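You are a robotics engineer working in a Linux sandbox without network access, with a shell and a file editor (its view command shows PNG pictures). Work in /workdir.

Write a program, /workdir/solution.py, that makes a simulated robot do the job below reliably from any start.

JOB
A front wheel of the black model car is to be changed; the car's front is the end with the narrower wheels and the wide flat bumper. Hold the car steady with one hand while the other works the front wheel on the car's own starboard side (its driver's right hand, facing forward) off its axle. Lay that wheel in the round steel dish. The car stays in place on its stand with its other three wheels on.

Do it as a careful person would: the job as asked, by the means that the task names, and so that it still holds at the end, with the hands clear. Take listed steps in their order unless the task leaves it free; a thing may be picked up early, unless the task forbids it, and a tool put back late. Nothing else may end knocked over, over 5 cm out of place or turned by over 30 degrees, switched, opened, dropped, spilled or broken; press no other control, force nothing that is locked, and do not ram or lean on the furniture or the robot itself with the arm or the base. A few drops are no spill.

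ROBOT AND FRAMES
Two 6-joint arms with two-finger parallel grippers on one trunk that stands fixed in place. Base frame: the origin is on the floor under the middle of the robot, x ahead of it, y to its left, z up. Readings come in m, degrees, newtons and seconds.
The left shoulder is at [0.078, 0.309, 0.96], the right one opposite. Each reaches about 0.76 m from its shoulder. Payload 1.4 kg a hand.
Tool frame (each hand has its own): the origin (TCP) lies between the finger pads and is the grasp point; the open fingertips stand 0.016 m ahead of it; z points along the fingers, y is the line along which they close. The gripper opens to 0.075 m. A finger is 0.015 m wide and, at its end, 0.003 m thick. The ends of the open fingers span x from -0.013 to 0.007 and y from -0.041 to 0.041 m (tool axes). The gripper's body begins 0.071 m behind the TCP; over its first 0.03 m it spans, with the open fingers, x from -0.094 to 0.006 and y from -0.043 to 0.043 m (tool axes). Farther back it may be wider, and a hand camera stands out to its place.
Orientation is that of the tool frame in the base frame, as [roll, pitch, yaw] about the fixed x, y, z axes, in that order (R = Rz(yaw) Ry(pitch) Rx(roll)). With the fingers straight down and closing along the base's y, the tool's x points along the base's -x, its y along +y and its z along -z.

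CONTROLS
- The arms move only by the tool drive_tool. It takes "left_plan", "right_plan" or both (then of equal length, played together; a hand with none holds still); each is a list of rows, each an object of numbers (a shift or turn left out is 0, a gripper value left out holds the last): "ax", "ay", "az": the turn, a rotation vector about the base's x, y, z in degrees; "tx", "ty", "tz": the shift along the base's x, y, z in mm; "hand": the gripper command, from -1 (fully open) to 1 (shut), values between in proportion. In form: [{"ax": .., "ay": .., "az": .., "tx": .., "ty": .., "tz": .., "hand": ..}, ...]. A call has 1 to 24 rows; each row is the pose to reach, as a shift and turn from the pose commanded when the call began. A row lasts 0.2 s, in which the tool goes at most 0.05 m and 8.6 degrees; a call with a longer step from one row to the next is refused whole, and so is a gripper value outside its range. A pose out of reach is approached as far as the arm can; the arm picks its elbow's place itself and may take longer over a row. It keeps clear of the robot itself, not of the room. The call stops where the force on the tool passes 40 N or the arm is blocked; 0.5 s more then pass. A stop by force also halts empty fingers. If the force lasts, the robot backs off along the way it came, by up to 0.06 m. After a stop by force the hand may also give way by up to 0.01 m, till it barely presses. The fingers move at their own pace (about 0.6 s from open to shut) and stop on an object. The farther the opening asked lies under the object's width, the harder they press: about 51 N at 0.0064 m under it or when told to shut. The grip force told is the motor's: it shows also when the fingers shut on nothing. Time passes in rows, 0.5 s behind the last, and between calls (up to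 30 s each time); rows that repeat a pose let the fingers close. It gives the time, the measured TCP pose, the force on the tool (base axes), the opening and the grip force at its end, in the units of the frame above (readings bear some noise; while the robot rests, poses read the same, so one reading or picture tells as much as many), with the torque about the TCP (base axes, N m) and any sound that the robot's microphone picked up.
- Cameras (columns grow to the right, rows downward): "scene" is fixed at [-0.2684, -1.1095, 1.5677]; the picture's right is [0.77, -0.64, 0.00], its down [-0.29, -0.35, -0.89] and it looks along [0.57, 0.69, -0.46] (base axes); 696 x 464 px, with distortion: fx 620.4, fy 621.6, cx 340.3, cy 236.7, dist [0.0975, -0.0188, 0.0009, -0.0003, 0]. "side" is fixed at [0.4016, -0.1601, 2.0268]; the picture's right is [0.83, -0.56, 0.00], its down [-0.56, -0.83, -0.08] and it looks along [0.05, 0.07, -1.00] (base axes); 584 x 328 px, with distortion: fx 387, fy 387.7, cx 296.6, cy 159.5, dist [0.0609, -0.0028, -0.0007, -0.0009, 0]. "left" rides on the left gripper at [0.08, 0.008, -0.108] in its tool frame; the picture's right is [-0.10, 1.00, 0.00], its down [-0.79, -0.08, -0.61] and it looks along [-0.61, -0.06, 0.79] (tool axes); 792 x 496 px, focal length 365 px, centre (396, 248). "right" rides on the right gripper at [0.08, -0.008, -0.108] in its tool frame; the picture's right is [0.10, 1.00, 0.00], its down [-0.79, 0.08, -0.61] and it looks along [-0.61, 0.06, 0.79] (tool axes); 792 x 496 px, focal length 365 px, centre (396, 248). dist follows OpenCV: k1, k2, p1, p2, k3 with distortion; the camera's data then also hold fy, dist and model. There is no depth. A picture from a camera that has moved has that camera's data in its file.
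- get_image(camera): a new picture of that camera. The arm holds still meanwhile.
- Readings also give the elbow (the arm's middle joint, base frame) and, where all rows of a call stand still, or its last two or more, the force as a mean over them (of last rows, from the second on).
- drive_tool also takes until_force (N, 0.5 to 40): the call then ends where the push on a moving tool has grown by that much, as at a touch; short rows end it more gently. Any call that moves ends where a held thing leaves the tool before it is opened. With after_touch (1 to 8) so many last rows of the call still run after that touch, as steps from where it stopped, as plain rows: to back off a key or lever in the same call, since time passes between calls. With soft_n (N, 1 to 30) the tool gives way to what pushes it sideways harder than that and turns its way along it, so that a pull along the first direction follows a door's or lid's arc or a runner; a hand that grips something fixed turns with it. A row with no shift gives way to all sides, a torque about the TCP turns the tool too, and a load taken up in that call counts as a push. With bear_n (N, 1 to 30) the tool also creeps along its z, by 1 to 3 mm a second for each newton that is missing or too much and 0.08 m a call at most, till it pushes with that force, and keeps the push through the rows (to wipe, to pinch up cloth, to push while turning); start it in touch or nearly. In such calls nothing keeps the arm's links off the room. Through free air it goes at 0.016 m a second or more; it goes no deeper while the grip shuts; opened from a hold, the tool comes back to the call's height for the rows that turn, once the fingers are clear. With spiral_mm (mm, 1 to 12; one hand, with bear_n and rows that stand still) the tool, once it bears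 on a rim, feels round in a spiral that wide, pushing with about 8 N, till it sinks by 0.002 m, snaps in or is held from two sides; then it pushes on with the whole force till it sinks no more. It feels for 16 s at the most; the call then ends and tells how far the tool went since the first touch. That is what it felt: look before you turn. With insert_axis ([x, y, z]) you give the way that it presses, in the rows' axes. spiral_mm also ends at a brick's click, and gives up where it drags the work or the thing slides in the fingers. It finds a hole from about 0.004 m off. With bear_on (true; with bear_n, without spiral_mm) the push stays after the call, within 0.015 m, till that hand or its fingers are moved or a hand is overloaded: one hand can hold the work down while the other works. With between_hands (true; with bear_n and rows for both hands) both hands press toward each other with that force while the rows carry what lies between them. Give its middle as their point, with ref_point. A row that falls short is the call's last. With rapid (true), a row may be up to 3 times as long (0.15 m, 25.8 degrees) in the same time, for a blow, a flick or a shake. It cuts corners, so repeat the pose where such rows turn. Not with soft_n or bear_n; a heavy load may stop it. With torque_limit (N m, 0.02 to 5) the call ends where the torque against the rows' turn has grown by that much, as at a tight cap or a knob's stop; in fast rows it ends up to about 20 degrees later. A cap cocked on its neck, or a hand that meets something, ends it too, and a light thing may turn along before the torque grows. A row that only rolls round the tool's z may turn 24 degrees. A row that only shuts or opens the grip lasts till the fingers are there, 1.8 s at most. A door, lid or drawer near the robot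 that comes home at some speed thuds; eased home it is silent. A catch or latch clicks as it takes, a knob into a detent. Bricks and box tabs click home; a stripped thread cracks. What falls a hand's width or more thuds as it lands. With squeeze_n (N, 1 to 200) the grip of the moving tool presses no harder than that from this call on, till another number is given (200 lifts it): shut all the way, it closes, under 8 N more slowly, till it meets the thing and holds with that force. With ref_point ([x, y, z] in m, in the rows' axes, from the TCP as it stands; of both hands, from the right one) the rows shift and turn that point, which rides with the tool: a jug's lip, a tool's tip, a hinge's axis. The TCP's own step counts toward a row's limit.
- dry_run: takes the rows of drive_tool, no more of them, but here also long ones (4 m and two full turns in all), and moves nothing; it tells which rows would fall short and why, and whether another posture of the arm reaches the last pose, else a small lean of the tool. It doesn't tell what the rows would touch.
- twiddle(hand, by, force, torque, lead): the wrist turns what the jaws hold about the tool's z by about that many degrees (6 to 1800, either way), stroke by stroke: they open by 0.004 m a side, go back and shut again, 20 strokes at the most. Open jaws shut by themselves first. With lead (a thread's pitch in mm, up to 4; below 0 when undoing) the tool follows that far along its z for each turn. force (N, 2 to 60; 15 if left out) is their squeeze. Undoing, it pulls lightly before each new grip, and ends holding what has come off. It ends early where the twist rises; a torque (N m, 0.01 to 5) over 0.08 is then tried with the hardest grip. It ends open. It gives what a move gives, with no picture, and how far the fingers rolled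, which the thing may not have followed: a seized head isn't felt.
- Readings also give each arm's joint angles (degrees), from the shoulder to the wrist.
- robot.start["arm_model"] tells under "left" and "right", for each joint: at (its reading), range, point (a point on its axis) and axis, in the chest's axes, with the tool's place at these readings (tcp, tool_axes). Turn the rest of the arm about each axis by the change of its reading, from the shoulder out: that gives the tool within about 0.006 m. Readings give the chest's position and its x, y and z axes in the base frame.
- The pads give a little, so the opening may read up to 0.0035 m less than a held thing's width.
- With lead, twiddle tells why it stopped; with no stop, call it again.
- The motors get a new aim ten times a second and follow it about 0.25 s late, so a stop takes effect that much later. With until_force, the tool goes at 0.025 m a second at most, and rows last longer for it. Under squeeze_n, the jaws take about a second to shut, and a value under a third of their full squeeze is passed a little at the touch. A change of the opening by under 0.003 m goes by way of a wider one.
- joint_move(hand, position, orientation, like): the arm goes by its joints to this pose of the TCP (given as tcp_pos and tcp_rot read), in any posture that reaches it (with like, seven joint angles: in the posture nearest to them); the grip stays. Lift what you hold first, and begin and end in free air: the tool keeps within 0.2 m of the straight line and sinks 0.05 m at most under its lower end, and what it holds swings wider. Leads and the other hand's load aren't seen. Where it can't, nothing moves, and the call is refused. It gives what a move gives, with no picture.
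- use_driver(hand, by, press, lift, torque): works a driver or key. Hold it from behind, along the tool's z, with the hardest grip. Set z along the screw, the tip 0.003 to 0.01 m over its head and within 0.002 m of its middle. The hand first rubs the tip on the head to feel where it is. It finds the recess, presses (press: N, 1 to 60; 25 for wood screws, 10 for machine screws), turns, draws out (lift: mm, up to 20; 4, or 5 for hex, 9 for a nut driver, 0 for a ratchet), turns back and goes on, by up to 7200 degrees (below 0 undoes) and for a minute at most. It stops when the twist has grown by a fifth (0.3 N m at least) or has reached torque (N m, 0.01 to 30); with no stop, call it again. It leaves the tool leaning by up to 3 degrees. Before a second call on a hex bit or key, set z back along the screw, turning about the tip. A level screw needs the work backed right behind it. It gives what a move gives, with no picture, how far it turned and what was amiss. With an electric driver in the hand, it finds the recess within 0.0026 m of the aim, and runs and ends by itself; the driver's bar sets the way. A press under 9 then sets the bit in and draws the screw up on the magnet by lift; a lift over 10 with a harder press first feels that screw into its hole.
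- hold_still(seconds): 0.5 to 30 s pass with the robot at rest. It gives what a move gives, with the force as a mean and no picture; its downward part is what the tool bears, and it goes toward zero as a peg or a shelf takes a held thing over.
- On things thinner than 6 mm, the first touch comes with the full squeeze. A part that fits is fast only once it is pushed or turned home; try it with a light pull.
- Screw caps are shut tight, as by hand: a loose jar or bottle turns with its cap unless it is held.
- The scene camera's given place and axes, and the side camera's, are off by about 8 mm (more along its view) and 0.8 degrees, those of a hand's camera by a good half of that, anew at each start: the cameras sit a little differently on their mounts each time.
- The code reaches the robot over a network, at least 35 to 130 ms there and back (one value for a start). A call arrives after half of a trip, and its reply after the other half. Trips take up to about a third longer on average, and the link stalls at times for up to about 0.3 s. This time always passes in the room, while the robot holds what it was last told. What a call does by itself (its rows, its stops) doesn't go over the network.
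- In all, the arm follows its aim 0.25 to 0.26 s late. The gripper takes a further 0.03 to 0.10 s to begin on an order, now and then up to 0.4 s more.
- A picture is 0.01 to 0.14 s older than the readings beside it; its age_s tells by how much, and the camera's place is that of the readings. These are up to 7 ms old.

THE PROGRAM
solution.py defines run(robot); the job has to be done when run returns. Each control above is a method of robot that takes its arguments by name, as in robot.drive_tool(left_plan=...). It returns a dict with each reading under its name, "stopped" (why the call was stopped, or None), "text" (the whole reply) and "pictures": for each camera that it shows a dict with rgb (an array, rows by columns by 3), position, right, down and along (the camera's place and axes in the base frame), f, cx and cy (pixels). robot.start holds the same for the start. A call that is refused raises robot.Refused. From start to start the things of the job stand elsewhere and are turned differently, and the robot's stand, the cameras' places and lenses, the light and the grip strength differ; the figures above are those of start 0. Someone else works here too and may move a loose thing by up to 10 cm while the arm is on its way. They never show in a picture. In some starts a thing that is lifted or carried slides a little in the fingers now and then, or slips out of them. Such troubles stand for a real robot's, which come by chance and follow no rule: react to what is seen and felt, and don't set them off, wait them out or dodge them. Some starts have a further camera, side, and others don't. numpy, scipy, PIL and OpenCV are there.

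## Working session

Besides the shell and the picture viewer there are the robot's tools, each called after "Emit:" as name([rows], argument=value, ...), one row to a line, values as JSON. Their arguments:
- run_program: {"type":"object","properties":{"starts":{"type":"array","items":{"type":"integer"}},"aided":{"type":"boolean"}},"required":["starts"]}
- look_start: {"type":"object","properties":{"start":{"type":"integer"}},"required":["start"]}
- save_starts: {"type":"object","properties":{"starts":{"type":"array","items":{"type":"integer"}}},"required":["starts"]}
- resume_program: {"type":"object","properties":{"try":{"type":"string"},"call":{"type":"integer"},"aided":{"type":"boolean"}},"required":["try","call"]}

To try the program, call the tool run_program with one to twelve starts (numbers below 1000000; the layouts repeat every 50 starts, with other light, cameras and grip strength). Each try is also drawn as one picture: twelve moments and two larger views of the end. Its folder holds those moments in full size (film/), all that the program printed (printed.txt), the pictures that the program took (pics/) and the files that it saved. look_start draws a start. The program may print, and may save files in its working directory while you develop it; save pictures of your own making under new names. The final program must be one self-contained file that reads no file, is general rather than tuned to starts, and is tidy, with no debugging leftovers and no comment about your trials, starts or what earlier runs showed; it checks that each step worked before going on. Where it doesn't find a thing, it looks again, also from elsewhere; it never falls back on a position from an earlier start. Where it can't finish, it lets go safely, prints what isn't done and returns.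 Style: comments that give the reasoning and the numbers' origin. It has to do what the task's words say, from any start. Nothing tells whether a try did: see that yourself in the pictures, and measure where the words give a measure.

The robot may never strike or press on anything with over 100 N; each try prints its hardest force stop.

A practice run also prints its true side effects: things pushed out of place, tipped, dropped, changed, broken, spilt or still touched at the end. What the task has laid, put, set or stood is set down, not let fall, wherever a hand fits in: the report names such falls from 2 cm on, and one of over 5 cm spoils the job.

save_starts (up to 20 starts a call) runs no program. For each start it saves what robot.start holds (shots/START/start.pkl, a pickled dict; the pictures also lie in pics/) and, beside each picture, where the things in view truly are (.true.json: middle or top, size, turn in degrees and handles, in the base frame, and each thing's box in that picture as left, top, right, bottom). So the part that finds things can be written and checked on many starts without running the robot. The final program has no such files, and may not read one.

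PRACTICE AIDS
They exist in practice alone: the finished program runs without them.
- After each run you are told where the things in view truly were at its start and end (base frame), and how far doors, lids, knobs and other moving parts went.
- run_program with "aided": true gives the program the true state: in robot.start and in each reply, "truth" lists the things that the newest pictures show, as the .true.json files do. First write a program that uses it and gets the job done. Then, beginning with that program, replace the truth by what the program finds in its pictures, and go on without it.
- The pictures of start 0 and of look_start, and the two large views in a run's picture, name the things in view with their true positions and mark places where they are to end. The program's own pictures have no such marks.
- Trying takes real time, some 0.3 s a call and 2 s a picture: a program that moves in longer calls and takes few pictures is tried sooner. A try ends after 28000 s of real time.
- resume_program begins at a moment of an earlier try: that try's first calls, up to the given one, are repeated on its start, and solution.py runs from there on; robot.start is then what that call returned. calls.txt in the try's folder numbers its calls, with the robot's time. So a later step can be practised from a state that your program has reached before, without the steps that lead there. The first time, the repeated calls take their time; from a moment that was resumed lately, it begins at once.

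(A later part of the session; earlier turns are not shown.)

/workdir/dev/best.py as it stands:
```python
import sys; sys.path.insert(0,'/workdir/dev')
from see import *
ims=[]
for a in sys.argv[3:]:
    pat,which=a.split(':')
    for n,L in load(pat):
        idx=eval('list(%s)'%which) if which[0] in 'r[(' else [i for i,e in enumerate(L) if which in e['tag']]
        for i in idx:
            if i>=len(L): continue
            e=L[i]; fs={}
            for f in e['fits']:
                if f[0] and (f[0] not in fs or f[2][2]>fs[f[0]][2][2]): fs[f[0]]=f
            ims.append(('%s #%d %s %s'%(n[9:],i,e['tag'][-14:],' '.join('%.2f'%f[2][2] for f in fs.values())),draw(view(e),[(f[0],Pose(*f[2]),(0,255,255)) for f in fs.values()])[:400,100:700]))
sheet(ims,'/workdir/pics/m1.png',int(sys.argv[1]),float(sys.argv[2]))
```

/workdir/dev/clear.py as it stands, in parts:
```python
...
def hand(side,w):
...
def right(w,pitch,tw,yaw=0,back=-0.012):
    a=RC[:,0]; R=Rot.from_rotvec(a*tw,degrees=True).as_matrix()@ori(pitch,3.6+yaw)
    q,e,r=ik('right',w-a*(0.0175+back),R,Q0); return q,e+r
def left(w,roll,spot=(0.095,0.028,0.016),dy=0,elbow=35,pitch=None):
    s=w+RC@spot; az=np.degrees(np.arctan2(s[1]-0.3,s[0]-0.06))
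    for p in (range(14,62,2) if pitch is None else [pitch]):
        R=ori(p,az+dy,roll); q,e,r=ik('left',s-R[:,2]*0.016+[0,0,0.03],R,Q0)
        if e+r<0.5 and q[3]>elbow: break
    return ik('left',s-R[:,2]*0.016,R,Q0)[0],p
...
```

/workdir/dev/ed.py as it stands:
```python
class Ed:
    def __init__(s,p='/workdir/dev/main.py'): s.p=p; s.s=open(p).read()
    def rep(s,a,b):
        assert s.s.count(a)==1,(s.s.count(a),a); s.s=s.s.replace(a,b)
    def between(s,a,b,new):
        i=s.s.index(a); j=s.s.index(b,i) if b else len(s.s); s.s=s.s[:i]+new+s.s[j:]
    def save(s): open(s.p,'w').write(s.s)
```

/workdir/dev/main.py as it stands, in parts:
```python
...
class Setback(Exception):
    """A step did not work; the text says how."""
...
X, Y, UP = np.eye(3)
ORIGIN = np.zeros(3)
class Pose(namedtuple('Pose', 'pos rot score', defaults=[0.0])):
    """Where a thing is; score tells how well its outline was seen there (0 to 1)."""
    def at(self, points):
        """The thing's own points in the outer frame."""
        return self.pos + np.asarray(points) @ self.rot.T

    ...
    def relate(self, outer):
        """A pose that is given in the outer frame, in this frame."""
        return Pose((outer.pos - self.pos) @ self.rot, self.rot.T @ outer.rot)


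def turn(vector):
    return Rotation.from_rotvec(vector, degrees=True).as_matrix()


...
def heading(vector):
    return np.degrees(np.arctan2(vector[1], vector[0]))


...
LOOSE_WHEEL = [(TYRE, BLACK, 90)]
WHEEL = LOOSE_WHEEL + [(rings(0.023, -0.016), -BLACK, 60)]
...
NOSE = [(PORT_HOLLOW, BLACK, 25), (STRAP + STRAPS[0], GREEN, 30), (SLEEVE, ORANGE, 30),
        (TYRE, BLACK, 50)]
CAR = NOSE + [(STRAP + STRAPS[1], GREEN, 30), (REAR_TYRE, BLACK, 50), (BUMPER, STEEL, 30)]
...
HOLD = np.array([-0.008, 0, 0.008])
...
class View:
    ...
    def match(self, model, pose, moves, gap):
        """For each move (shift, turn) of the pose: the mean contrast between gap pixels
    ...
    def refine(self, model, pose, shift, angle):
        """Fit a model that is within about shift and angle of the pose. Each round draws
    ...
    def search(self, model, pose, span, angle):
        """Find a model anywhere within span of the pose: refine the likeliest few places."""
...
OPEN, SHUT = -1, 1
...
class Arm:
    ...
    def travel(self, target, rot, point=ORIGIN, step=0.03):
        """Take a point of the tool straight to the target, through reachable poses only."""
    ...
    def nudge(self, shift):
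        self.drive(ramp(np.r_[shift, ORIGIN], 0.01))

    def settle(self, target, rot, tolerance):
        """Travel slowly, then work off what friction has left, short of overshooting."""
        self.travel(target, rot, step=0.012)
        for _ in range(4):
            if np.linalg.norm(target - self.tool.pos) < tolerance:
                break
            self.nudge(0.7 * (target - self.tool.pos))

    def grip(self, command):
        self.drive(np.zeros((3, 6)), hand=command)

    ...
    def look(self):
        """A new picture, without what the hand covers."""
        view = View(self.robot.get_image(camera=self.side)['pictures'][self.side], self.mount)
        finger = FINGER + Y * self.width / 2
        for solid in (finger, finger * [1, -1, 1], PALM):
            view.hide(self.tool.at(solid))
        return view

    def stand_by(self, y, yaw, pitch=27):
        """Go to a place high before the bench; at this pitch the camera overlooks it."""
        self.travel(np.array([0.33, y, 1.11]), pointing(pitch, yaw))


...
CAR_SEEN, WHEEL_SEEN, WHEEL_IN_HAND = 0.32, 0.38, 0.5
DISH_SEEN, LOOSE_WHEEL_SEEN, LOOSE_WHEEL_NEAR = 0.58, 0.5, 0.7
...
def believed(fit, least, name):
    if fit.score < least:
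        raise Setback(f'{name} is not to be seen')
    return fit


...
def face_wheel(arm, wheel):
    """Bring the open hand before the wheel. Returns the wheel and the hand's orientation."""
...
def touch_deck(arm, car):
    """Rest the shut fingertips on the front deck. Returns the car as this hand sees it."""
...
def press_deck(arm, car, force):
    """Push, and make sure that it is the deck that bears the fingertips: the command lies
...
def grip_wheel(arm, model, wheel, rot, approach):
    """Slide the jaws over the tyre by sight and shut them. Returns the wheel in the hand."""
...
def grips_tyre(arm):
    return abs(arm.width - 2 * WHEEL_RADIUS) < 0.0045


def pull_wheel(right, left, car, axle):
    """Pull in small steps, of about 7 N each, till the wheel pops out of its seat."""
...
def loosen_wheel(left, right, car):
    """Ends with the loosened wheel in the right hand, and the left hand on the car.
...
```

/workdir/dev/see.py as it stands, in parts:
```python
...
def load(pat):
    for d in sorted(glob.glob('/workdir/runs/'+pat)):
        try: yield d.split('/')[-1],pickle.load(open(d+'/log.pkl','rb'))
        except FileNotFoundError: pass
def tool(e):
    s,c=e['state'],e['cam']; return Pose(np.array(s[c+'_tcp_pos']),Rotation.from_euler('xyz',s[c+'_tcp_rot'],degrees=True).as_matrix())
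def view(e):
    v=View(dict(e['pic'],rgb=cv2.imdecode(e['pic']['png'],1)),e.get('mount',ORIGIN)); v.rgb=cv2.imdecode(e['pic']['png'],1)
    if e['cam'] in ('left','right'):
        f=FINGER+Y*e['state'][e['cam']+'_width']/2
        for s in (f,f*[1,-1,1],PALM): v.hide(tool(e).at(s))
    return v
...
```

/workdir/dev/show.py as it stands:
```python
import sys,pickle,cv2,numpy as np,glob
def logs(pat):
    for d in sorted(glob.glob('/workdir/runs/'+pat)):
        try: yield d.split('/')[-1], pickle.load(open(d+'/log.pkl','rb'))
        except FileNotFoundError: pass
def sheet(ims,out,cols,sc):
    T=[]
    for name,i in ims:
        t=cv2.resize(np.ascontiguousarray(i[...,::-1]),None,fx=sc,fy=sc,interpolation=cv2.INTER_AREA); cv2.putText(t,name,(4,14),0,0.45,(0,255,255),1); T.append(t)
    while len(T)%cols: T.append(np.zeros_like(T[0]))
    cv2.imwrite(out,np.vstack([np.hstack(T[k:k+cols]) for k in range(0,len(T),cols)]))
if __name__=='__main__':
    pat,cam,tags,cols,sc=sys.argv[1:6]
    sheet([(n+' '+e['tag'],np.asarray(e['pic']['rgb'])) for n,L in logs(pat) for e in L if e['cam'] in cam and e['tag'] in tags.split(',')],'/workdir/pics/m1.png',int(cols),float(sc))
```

View /workdir/pics/m1.png

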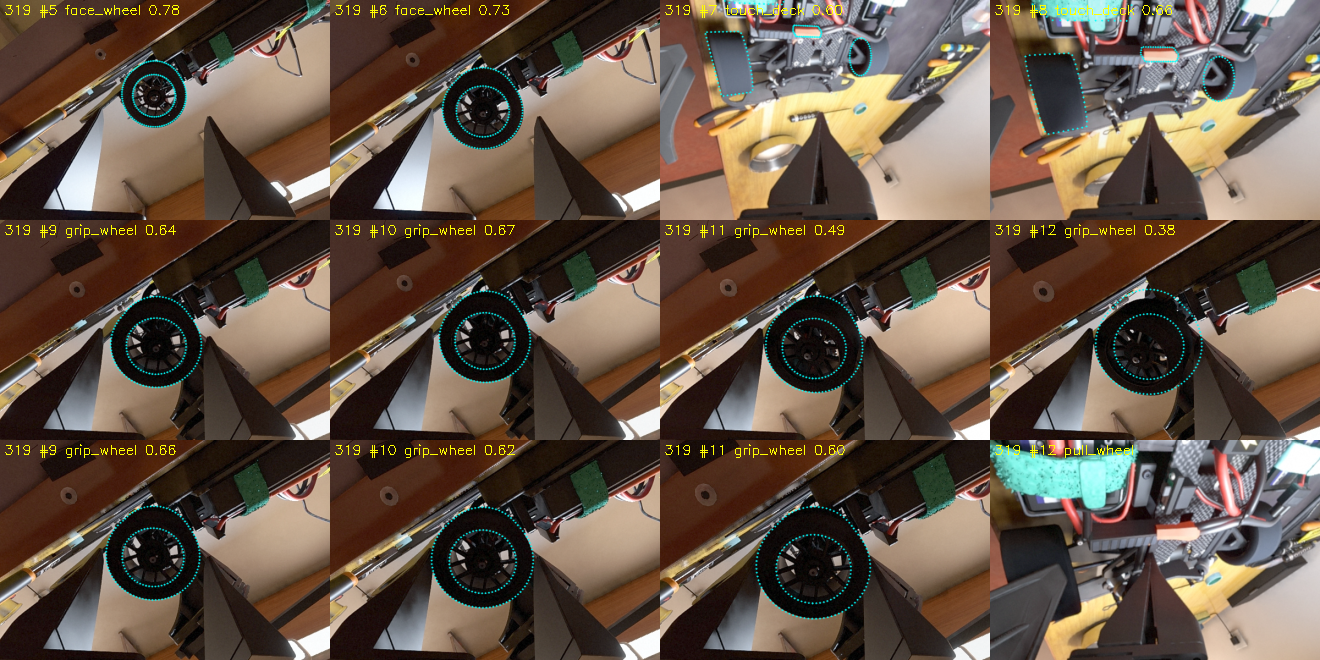

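```bash
cd /workdir && grep "^    " runs/045_start319/notes.txt | grep -v find_car | sed -n 11,45p | cut -c1-120; python dev/best.py 5 0.45 '045_start319:range(16,26)' '045_start319:range(30,40)'
cat > dev/t_entry.py <<'E'
import sys,re; sys.path.insert(0,'/workdir/dev')
from see import *
for pat in sys.argv[1:]:
    for n,L in load(pat):
        g=[e for e in L if e['tag']=='grip_wheel']
        if not g: continue
        rot=tool(g[0]).rot; ax=turn(UP*3.6)@X; w=None; out=[]
        for line in open(f'/workdir/runs/{n}/notes.txt'):
            m=re.match(r'\s+#(\d+) (grip|face)_wheel',line)
            if m: w=Pose(*L[int(m[1])]['fits'][0][2]).pos; out.append('|')
            m=re.match(r'[\d.]+ r grip_wheel/(\w+).* -> (\[.*?\]) F(\[.*?\])',line)
            if m:
                if m[1]=='grip': break
                d=w-np.array(eval(m[2]))
                if d@ax<0.038: out.append('%d:%+.1f(%d)'%(round(d@ax*1000),d@rot[:,1]*1000,round(-np.array(eval(m[3]))@ax)))
            if 'withdraw' in line and w is not None: break
        print(n[:3],n[9:],' '.join(out).lstrip('| '))
E
python dev/t_entry.py '038_*' '041_*' '045_*'
```

```text
    #16 find_dish DISH [ 0.5693 -0.3585  0.8998] 0.90 d[-30.  67. -10.] r[-1.7  1.1 -0. ]
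    #17  CAR [ 0.4808 -0.0478  0.899 ] 0.47 d[-31.  13. -11.] r[-1.3  1.1  7.5]
    #18 face_wheel WHEEL [ 0.5067 -0.0524  0.9005] 0.64 d[26. -5.  2.] r[-0.3  0.3 10.3]
    #19 face_wheel WHEEL [ 0.5052 -0.0526  0.9007] 0.57 d[-1. -0.  0.] r[-0.7  0.5  9.5]
    #20 touch_deck NOSE [ 0.5022 -0.063   0.9075] 0.48 d[-10.  -3.  -2.] r[-3.4 -1.4  9.1]
    #21 touch_deck NOSE [ 0.5014 -0.0635  0.9048] 0.47 d[-1. -0. -3.] r[-3.7  0.5  7.8]
    #22 grip_wheel WHEEL [ 0.503  -0.0508  0.9002] 0.49 d[-2.  2. -0.] r[ 1.2 -1.5  8. ]
    #23 grip_wheel WHEEL [ 0.5038 -0.0505  0.9007] 0.52 d[1. 0. 0.] r[-0.6 -2.7  8.5]
    #24 grip_wheel WHEEL [ 0.5032 -0.0499  0.9006] 0.49 d[-1.  1. -0.] r[ 0.5 -2.5  8.5]
    #25 grip_wheel WHEEL [ 0.5045 -0.0489  0.9013] 0.47 d[1. 1. 1.] r[ 0.3 -1.4  8.2]
    #29 find_dish DISH [ 0.5689 -0.3589  0.8999] 0.90 d[-30.  67.  -9.] r[-1.8  1.1 -0. ]
    #30  CAR [ 0.4614 -0.0567  0.9039] 0.49 d[-52.   5.  -5.] r[-1.3 -2.5  4.5]
    #31 face_wheel WHEEL [ 0.4997 -0.0488  0.8996] 0.70 d[38.  8. -4.] r[-0.2  0.1 11.8]
    #32 face_wheel WHEEL [ 0.5056 -0.0522  0.9007] 0.60 d[ 6. -3.  1.] r[-0.5 -0.   8.3]
    #33 touch_deck NOSE [ 0.4996 -0.0592  0.9107] 0.50 d[-14.   3.   1.] r[-2.3 -0.8  8.1]
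    #34 touch_deck NOSE [ 0.503  -0.064   0.9047] 0.50 d[ 3. -5. -6.] r[-3.6 -0.4  8.6]
    #35 grip_wheel WHEEL [ 0.5044 -0.0512  0.9004] 0.54 d[-1.  1. -0.] r[ 0.7 -1.4  8.1]
    #36 grip_wheel WHEEL [ 0.5078 -0.0508  0.8999] 0.47 d[ 3.  0. -1.] r[ 0.6 -2.1  5.2]
    #37 grip_wheel WHEEL [ 0.5114 -0.0518  0.8994] 0.48 d[ 4. -1. -0.] r[ 0.2 -3.   6.6]
    #38 grip_wheel WHEEL [ 0.5244 -0.0499  0.8999] 0.31 d[13.  2.  1.] r[ 0.1 -2.2  5.6]
    #42 find_dish DISH [ 0.5679 -0.3567  0.9007] 0.90 d[-30.  68.  -8.] r[-1.7  1.3 -0. ]
    #43  CAR [ 0.505  -0.0503  0.8973] 0.53 d[-33.  13. -11.] r[-1.2 -0.1 14.1]
    #44 face_wheel WHEEL [ 0.5337 -0.0527  0.9017] 0.56 d[29. -2.  4.] r[ 0.5  0.3 18.3]
    #45 face_wheel WHEEL [ 0.5303 -0.0536  0.9007] 0.54 d[-3. -1. -1.] r[ 1.3 -1.3 18.2]
    #46 touch_deck NOSE [ 0.5235 -0.0621  0.9114] 0.44 d[-14.   1.   3.] r[-3.5 -0.5 14.4]
    #47 touch_deck NOSE [ 0.5222 -0.0612  0.9084] 0.39 d[-1.  1. -3.] r[-4.3 -1.4 12.8]
    #48 grip_wheel WHEEL [ 0.5277 -0.0519  0.9003] 0.45 d[-3.  2. -0.] r[ 1.1 -1.8 15.1]
    #49 grip_wheel WHEEL [ 0.5266 -0.0501  0.9003] 0.48 d[-1.  2.  0.] r[ 0.2 -3.1 15.2]
    #50 grip_wheel WHEEL [ 0.5319 -0.0513  0.9   ] 0.49 d[ 5. -1. -0.] r[ 0.8 -2.3 14.4]
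    #51 grip_wheel WHEEL [ 0.5392 -0.0516  0.9004] 0.49 d[ 7. -0.  0.] r[ 0.4 -2.5 14. ]
    #52 grip_wheel WHEEL [ 0.5432 -0.0515  0.8999] 0.48 d[ 4.  0. -0.] r[-0.4 -3.1 14.6]
    #56 find_dish DISH [ 0.5695 -0.3586  0.8994] 0.90 d[-31.  68. -11.] r[-1.6  1.1 -0. ]
    #57  CAR [ 0.5199 -0.0505  0.896 ] 0.53 d[-32.  13. -15.] r[-1.  -0.2 18.1]
    #58 face_wheel WHEEL [ 0.5433 -0.0509  0.9009] 0.58 d[23. -0.  5.] r[-0.5 -2.  20. ]
    #59 face_wheel WHEEL [ 0.544  -0.0534  0.9009] 0.53 d[ 1. -2.  0.] r[ 0.5 -0.9 23. ]
038 300 26:-1.3(3) 25:-1.8(0) 24:-0.3(2) | 12:-0.2(5) |
038 301 26:+0.0(5) | 12:-0.2(4) |
038 304 25:-0.8(3) 25:-0.5(3) | 11:-0.4(5) 10:-0.2(3) |
038 305 25:-0.1(4) | 15:-0.8(6) 14:-1.3(4) 14:-1.2(3) 14:-1.1(3) 14:-1.1(3) |
038 308 26:+0.4(3) | 11:-0.4(3) 11:+0.0(2) |
038 309 25:-1.7(3) 24:+1.0(2) | 11:-1.0(2) |
038 310 25:+0.1(3) 25:+1.2(2) | 11:-0.7(4) 11:+0.6(4) |
038 311 24:-0.7(4) 25:+0.1(4) | 11:-0.9(4) |
038 312 25:+0.1(3) | 10:-0.6(3) |
038 314 26:+2.3(2) 24:-0.1(2) | 12:-1.6(4) 10:-0.8(5) |
038 316 25:-0.4(3) | 11:+0.2(3) |
038 318 26:-0.2(3) 26:+0.1(3) | 10:-1.0(2) 11:-0.2(3) |
041 313 26:-1.7(4) 25:-0.5(4) | 11:-1.2(3) 11:-1.2(2) 11:+0.5(2) |
041 317 26:-0.4(4) | 11:+0.3(4) |
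041 319 25:+0.3(4) | 11:-0.4(3) |
041 321 24:-0.4(4) | 12:+1.8(3) 11:+0.1(3) |
041 322 25:-2.2(3) 24:+0.0(2) | 11:-1.5(2) 11:+0.1(3) |
041 325 25:-0.3(2) | 11:+1.4(4) |
041 341 24:+0.2(4) | 12:+0.1(3) |
041 347 27:-0.9(3) 25:-0.9(3) | 12:-0.8(3) |
045 313 25:-1.3(4) 25:-0.5(2) | 10:-1.8(3) 10:+1.2(5) 9:+1.2(2) 9:+1.1(2) 9:+1.1(2) |
045 317 26:-0.8(2) | 10:-0.0(4) |
045 319 31:+2.7(5) 28:+3.0(5) 27:+3.3(10) 26:+3.0(9) 26:+2.7(7) | 11:+4.1(9) 10:+3.7(11) 9:+3.0(11) 9:+2.0(7) 9:+1.9(8) |
045 322 26:-0.8(4) | 10:+0.0(4) |
045 341 25:-0.4(4) | 10:+1.2(4) |
045 347 25:+0.6(3) 25:+0.4(3) | 11:+0.7(4) |
```

View /workdir/pics/m1.png

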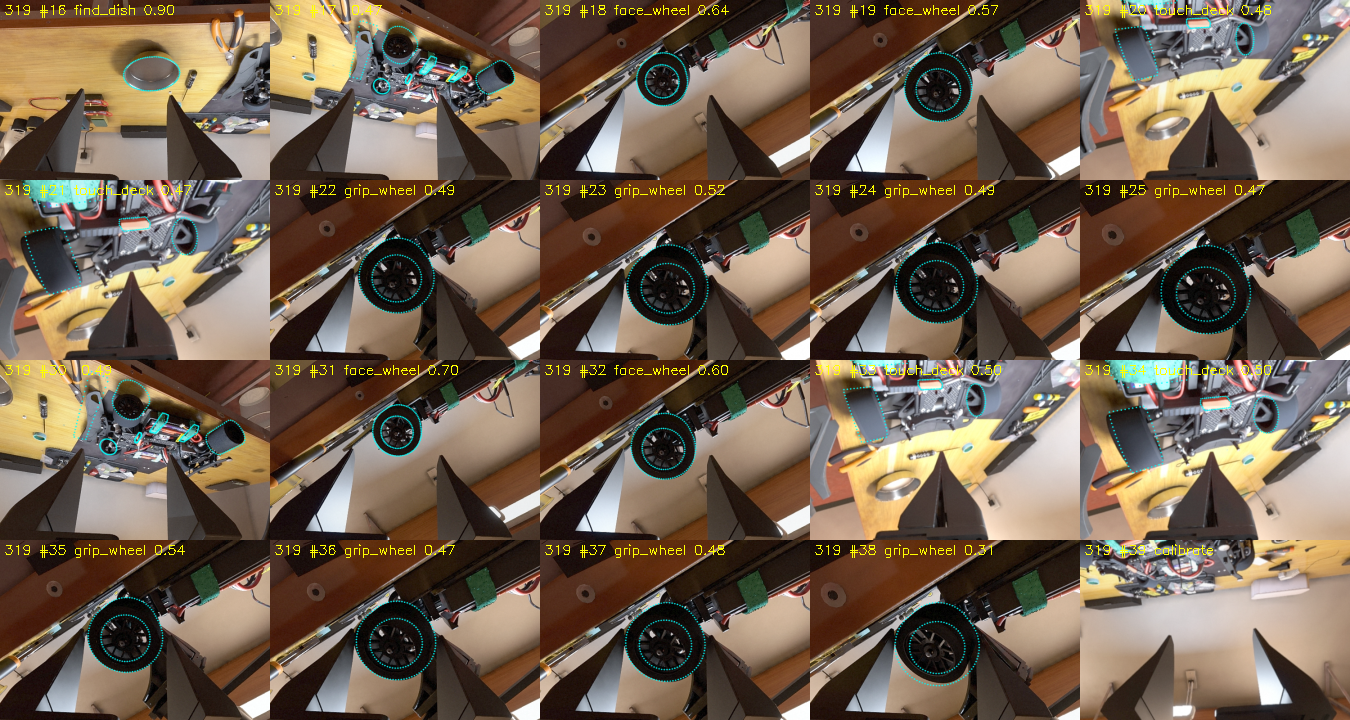

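```bash
cd /workdir && cat > dev/t_steer.py <<'E'
import sys; sys.path.insert(0,'/workdir/dev')
from see import *
for pat in sys.argv[1:]:
    for n,L in load(pat):
        out=[]
        for i,e in enumerate(L):
            if e['tag'] in ('','find_car','touch_deck','face_wheel') and e['fits'] and (i<9 or '045_start319' in n):
                f=max(e['fits'],key=lambda f:f[2][2]); car=Pose(*f[2]); v=view(e)
                m=WHEEL if e['tag']=='face_wheel' else LOOSE_WHEEL
                w=v.refine(m,car,0.005,(2,2,10))
                if e['tag']=='find_car': out.append('\n   ' if i>9 else '')
                out.append('%s %+3.0f(%.2f)'%(e['tag'][:2] or 'R',heading(w.rot@X)-heading(car.rot@X),w.score))
        print(n[9:],' '.join(out))
E
python dev/t_steer.py '038_*' '041_*' '045_start319'
```

```text
300  fi  -4(0.64) R  +3(0.26) fa  -0(0.74) fa  -1(0.74) to  +1(0.51) to  -0(0.87)
301  fi  +6(0.64) R  -2(0.48) fa  +0(0.76) fa  -1(0.73) to  +1(0.62) to  -0(0.88)
304  fi  +9(0.63) R  +2(0.44) fa  +4(0.72) fa  +2(0.78) to  +3(0.62) to  +1(0.86)
305  fi  -5(0.60) R -37(0.57) fa  +0(0.73) fa  -3(0.76) to  +3(0.71) to  -1(0.88)
308  fi  +1(0.63) R  +4(0.51) fa  -1(0.76) fa  -2(0.75) to  +1(0.61) to  -1(0.76)
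309  fi  -4(0.60) R  +3(0.41) fa  +0(0.76) fa  +0(0.75) to  -0(0.54) to  -1(0.89)
310  fi  -4(0.72) R  +3(0.45) fa  -3(0.79) fa  -1(0.70) to  +1(0.52) to  +0(0.85)
311  fi  +9(0.63) R  +2(0.37) fa  -0(0.75) fa  +1(0.72) to  +3(0.66) to  -1(0.85)
312  fi  -5(0.61) R -20(0.35) fa  -3(0.79) fa  +1(0.78) to  -0(0.59) to  -0(0.89)
314  fi  -1(0.68) R  +4(0.42) fa  -3(0.79) fa  -3(0.72) to  +1(0.38) to  -1(0.88)
316  fi  -3(0.57) R  +8(0.42) fa  +1(0.74) fa  -0(0.68) to  -0(0.53) to  -0(0.82)
318  fi  +6(0.66) R  -6(0.43) fa  -1(0.73) fa  -1(0.73) to  -1(0.61) to  -0(0.82)
313  fi  -4(0.64) R  +1(0.35) fa  -0(0.69) fa  -0(0.65) to  +2(0.59) to  -0(0.86)
317  fi  -3(0.62) R  +3(0.41) fa  -0(0.76) fa  -1(0.78) to  -1(0.51) to  -0(0.84)
319  fi  +7(0.64) R -11(0.37) fa  +1(0.80) fa  +1(0.71) to  +1(0.46) to  -1(0.88)
321  fi +10(0.59) R +23(0.53) fa  -5(0.81) fa  -4(0.72) to  +2(0.66) to  -1(0.84)
322  fi  -2(0.63) R  -5(0.51) fa  +5(0.78) fa  -0(0.74) to  +1(0.52) to  -1(0.86)
325  fi  -3(0.71) R  +4(0.53) fa  +0(0.76) fa  +2(0.72) to  +1(0.60) to  -1(0.90)
341  fi  +8(0.67) R  -7(0.48) fa  -2(0.79) fa  -4(0.77) to  +3(0.77) to  -1(0.84)
347  fi  +9(0.65) R  -5(0.42) fa  -1(0.75) fa  -2(0.73) to  +3(0.63) to  -0(0.81)
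319  fi  +7(0.65) R -12(0.39) fa  +0(0.78) fa  +2(0.73) to  +0(0.51) to  -0(0.82) 
    fi  +9(0.63) R +10(0.62) fa  +9(0.70) fa +11(0.70) to +12(0.60) to +12(0.81) 
    fi  +5(0.62) R +12(0.56) fa  +4(0.71) fa  +7(0.65) to  +9(0.49) to  +9(0.78) 
    fi +10(0.52) R +10(0.64) fa  +9(0.65) fa +10(0.73) to +13(0.64) to +14(0.82) 
    fi  +4(0.59) R  +0(0.53) fa +12(0.66) fa  +9(0.68) to +12(0.58) to +12(0.82)
```

```bash
cd /workdir && grep "pick_up/[gt]" runs/045_start341/notes.txt | cut -c1-175 | head -22; python dev/best.py 5 0.45 '045_start341:range(14,29)' '045_start317:range(14,19)'
```

```text
73.9 r pick_up/travel d[183, 165, -104] -> [0.5106, -0.2373, 1.0105] F[-10.6, -2.7, -5.5] w0.0750 q[8, 37, 0, 48, 76, 90, 1] 
79.5 r pick_up/travel d[66, 13, -50] -> [0.5742, -0.2236, 0.9628] F[-4.1, 0.2, -1.4] w0.0750 q[7, 49, 0, 40, 67, 90, 13] 
85.9 r pick_up/grip_wheel/settle/travel d[19, -1, -50] -> [0.5953, -0.2223, 0.9186] F[-4.4, -0.2, 1.5] w0.0750 q[7, 51, 0, 46, 58, 90, 13] 
86.7 r pick_up/grip_wheel/settle/nudge d[-1, -1, -4] -> [0.5952, -0.2222, 0.9114] F[-1.2, -0.1, 1.5] w0.0750 q[7, 51, 0, 47, 56, 90, 13] 
87.4 r pick_up/grip_wheel/settle/nudge d[-1, -1, 1] -> [0.5933, -0.2233, 0.907] F[-4.0, -0.4, -1.2] w0.0750 q[7, 51, 0, 48, 56, 90, 13] 
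88.2 r pick_up/grip_wheel/settle/nudge d[0, -1, 4] -> [0.5924, -0.2246, 0.9069] F[-2.1, 0.3, -1.7] w0.0750 q[7, 51, 0, 48, 56, 90, 13] 
89.1 r pick_up/grip_wheel/settle/nudge d[1, 0, 4] -> [0.5929, -0.2246, 0.9135] F[-11.6, -1.6, -3.1] w0.0750 q[7, 51, 0, 47, 57, 90, 13] 
    #17 pick_up/grip_wheel LOOSE_WHEEL [ 0.6191 -0.2218  0.8776] 0.77 d[ 2.  1. -2.] r[-80.5  46.6 113.5]
90.2 r pick_up/grip_wheel/settle/travel d[9, 2, -17] -> [0.6001, -0.2242, 0.9021] F[-9.5, -0.9, -2.0] w0.0750 q[7, 54, 0, 46, 56, 89, 13] 
91.0 r pick_up/grip_wheel/settle/nudge d[1, 1, -4] -> [0.6021, -0.223, 0.8976] F[-9.4, -0.9, -1.1] w0.0750 q[7, 54, 0, 45, 56, 89, 13] 
91.8 r pick_up/grip_wheel/settle/nudge d[0, 0, -1] -> [0.6021, -0.223, 0.8977] F[-8.2, -0.7, -1.4] w0.0750 q[7, 54, 0, 45, 56, 89, 13] 
92.5 r pick_up/grip_wheel/settle/nudge d[0, 0, -1] -> [0.6032, -0.2228, 0.8981] F[-5.4, -0.3, 0.3] w0.0750 q[7, 54, 0, 45, 56, 89, 13] 
93.3 r pick_up/grip_wheel/settle/nudge d[-1, 0, -1] -> [0.6038, -0.2225, 0.8927] F[-5.4, -0.6, -1.5] w0.0750 q[7, 54, 0, 47, 54, 90, 13] 
    #18 pick_up/grip_wheel LOOSE_WHEEL [ 0.6258 -0.2217  0.872 ] 0.77 d[ 7.  0. -6.] r[-84.   43.9 110.5]
94.3 r pick_up/grip_wheel/settle/travel d[5, 0, -2] -> [0.6079, -0.2218, 0.8948] F[-6.6, -0.8, 0.0] w0.0750 q[7, 56, 0, 42, 57, 89, 13] 
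95.1 r pick_up/grip_wheel/settle/nudge d[1, 0, -3] -> [0.609, -0.2218, 0.8913] F[-8.9, -0.3, -1.7] w0.0750 q[7, 57, 0, 41, 57, 89, 13] 
    #19 pick_up/grip_wheel LOOSE_WHEEL [ 0.6272 -0.2223  0.8715] 0.72 d[ 1. -1. -1.] r[-81.8  44.2 110.6]
96.2 r pick_up/grip_wheel/settle/travel d[8, 0, -16] -> [0.6141, -0.2216, 0.8901] F[-14.0, -1.8, 1.2] w0.0750 q[7, 58, 0, 41, 56, 89, 13] 
97.2 r pick_up/grip_wheel/settle/nudge d[2, 0, -10] -> [0.616, -0.2211, 0.8894] F[-3.9, 0.1, 5.9] w0.0750 q[7, 58, 0, 41, 55, 89, 12] 
98.0 r pick_up/grip_wheel/settle/nudge d[0, -1, -10] -> [0.6229, -0.2198, 0.888] F[1.9, -0.9, 10.8] w0.0750 q[7, 57, 0, 42, 52, 88, 12] 
98.7 r pick_up/grip_wheel/settle/nudge d[-4, -1, -9] -> [0.6228, -0.2197, 0.8873] F[2.1, -0.4, 11.2] w0.0750 q[7, 55, 0, 47, 49, 88, 12] 
99.5 r pick_up/grip_wheel/settle/nudge d[-4, -2, -8] -> [0.6228, -0.2195, 0.8861] F[1.4, -0.4, 13.0] w0.0750 q[6, 53, 0, 52, 45, 88, 12] 
```

View /workdir/pics/m1.png

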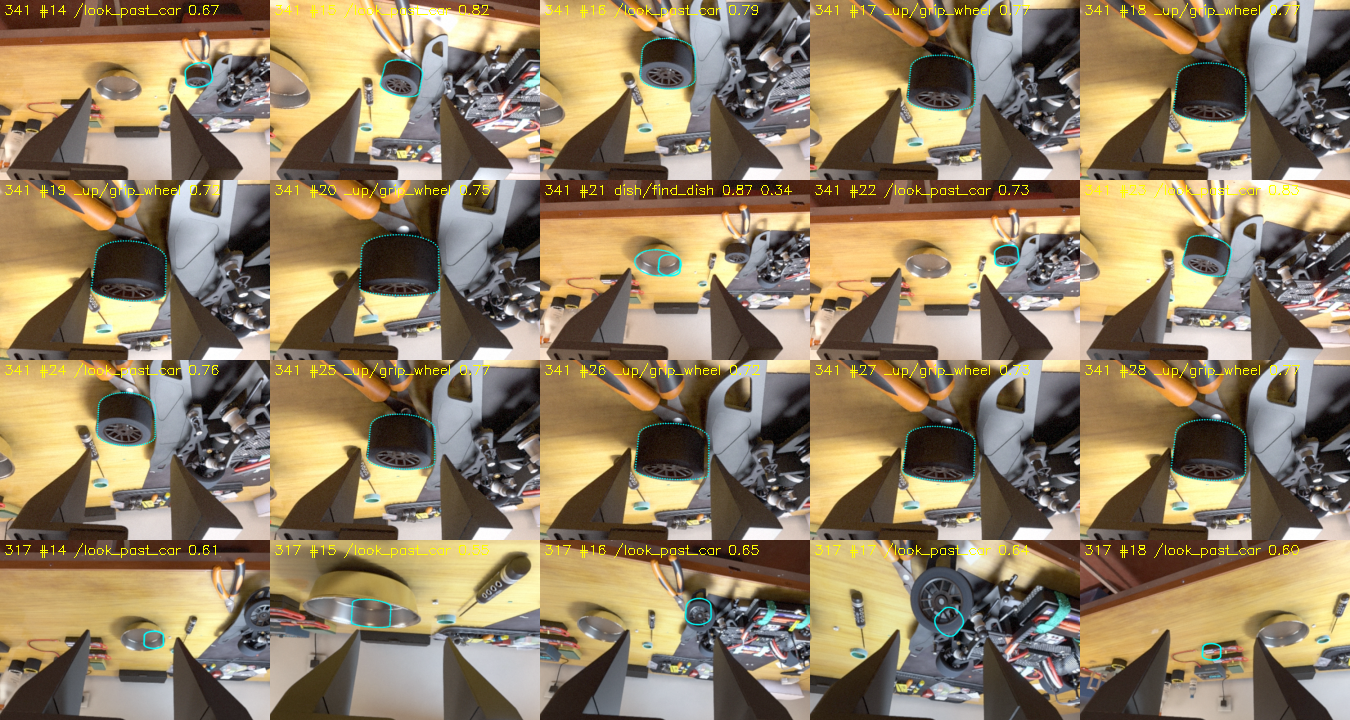

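```bash
cd /workdir && python - <<'E'
import sys; sys.path.insert(0,'dev')
from ed import Ed
e=Ed()
e.between('def grip_wheel','def grips_tyre','''def grip_wheel(arm, model, wheel, rot, approach):
    """Bring the jaws round the tyre by sight and shut them. Returns the wheel in the hand.

    Going straight in, a fingertip that is 3 mm off would butt against the wheel's face. So
    the jaws go in 30 mm to one side, where the round tyre leaves them 7 mm, and slide onto
    the diameter from there: if they touch then, they only glance."""
    aside = np.cross(rot @ Y, wheel.rot @ X)
    aside *= np.copysign(0.03, aside @ rot @ [-1, 0, -2])  # on the side of the hand's body
    before = -approach * 0.036  # the fingertips are 10 mm short of the tyre

    def sight(wheel, offset):
        arm.settle(wheel.pos - rot @ HOLD + offset, rot, 0.002)
        found = believed(arm.look().refine(model, wheel, 0.004, 2), WHEEL_SEEN, 'the wheel')
        return wheel._replace(pos=found.pos)

    wheel = first_seen = sight(wheel, before)
    for offset in (before + aside, aside):
        arm.settle(wheel.pos - rot @ HOLD + offset, rot, 0.002)
    arm.look().refine(model, wheel, 0.004, 2)  # DEV
    for _ in range(3):
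        wheel = sight(wheel, ORIGIN)
        if np.linalg.norm(wheel.pos - first_seen.pos) > 0.014:
            raise Setback('a finger pushes the wheel ahead of it')
        miss = np.abs(arm.tool.relate(wheel).pos - HOLD)
        if np.all(miss < (0.003, 0.0018, 0.004)):
            break
    if np.any(miss > (0.008, 0.004, 0.008)):
        raise Setback('the jaws cannot be lined up with the wheel')
    arm.grip(SHUT)
    if not grips_tyre(arm):
        raise Setback('the jaws did not close on the tyre')
    return arm.tool.relate(wheel)


''')
e.rep('''        """Travel slowly, then work off what friction has left, short of overshooting."""
        self.travel(target, rot, step=0.012)
        for _ in range(4):
            if np.linalg.norm(target - self.tool.pos) < tolerance:
                break
            self.nudge(0.7 * (target - self.tool.pos))
''','''        """Travel slowly, then work off what friction has left, short of overshooting.
        The nudges add up to 2 cm at most, so that an obstacle is only pressed lightly."""
        self.travel(target, rot, step=0.012)
        for _ in range(4):
            miss = target - self.tool.pos
            if np.linalg.norm(miss) < tolerance:
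                break
            self.nudge(miss * min(0.7, 0.005 / np.linalg.norm(miss)))
''')
e.rep('''    """Rest the shut fingertips on the front deck. Returns the car as this hand sees it."""''',
'''    """Rest the shut fingertips on the front deck. Returns the car as this hand sees it,
    and the turn by which the wheel is steered, which shows best from above."""''')
e.rep('''        car = believed(arm.look().search(NOSE, car, span, 3), CAR_SEEN, 'the car')
''','''        view = arm.look()
        car = believed(view.search(NOSE, car, span, 3), CAR_SEEN, 'the car')
    wheel = believed(view.refine(LOOSE_WHEEL, car, 0.005, (2, 2, 10)), LOOSE_WHEEL_SEEN, 'the wheel')
''')
e.rep('''    press_deck(arm, car, -UP * 5)
    return car
''','''    press_deck(arm, car, -UP * 5)
    return car, turn(UP * heading(car.relate(wheel).rot @ X))
''')
e.between('def loosen_wheel','# ------------------------------------------------------ laying it','''def loosen_wheel(left, right, car):
    """Ends with the loosened wheel in the right hand, and the left hand on the car.
    Returns where the wheel sat, as the right arm reads it, and the axle's direction."""
    right.stand_by(car.pos[1] - 0.06, 25, 33)
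    seen = believed(right.look().search(CAR, car, 0.06, 3), CAR_SEEN, 'the car')
    # The car stands level; the mean of two cameras' headings is better than either.
    level = turn(UP * heading((car.rot + seen.rot) @ X))
    if abs(heading(level @ X)) > 45:
        raise Setback("the car's starboard side is turned away from the robot")
    wheel, rot = face_wheel(right, Pose(seen.pos, level))
    car, steer = touch_deck(left, car)
    axle = steer @ level @ X
    held = grip_wheel(right, WHEEL, Pose(wheel.pos, steer @ level), steer @ rot, axle)
    # The firm push comes last, as the robot would keep the right hand away from a command
    # that lies so deep. It slants against the pull, the more so the more the fingers do,
    # which spares the soft wrist; the stand's friction alone holds about 8 N of that.
    slant = np.linalg.norm(left.tool.rot[:2, 2])
    press_deck(left, car, level @ [11 * slant, -3 * slant, -15])
    seat = Pose(right.tool.at(held.pos), level)
    pull_wheel(right, left, car, axle)
    right.held = held
    return seat, axle


def take_over_bench(arm, seat, axle):
    """The wheel leaves its axle beyond the bench's edge. Take it over the bench by the
    shortest way, low and turned flat, where it would neither fall far nor roll."""
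    rot, aft = arm.tool.rot, seat.rot @ Y
    # The axle reaches through the wheel's whole width; 12 mm more allow for the hand's lag.
    arm.travel(seat.pos - axle * 0.047 + UP * 0.003, rot, arm.held.pos, 0.01)
    # Round the axle's end, then across the bumper, at a height that clears the dish's rim.
    arm.travel(seat.at((-0.043, -0.035, 0.035)), turn(aft * 15) @ rot, arm.held.pos)
    arm.way_out = []
    arm.travel(seat.at((0.09, -0.155, 0.042)), turn(aft * 90) @ rot, arm.held.pos)


''')
e.rep('''        self.seat = loosen_wheel(left, right, car)
        take_over_bench(right, self.seat)
''','''        self.seat, axle = loosen_wheel(left, right, car)
        take_over_bench(right, self.seat, axle)
''')
e.save()
E
cat > dev/t_entry.py <<'E'
import sys,re; sys.path.insert(0,'/workdir/dev')
from see import *
for pat in sys.argv[1:]:
    for n,L in load(pat):
        g=[e for e in L if e['tag'].startswith('grip_wheel')]
        if not g: continue
        rot=tool(g[0]).rot; w=None; out=[]
        for line in open(f'/workdir/runs/{n}/notes.txt'):
            m=re.match(r'\s+#(\d+) grip_wheel',line)
            if m:
                f=L[int(m[1])]['fits'][0]; p=Pose(*f[2]); out.append('\n    <%s %.2f>'%(((p.pos-f[1][0])@rot*1000).round(1),p.score))
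                if 'sight' in line: w=p.pos
            m=re.match(r'[\d.]+ r grip_wheel/(\w+).* -> (\[.*?\]) F(\[.*?\])',line)
            if m and w is not None:
                if m[1]=='grip': break
                d=(w-np.array(eval(m[2])))@rot*1000
                out.append('%d,%+.1f,%d(%d)'%(*d,round(np.linalg.norm(eval(m[3])))))
            if 'withdraw' in line and w is not None: break
        print(n[:3],n[9:],' '.join(out))
E
cat dev/main.py dev/harness.py > solution.py
```

```text
(no output)
```

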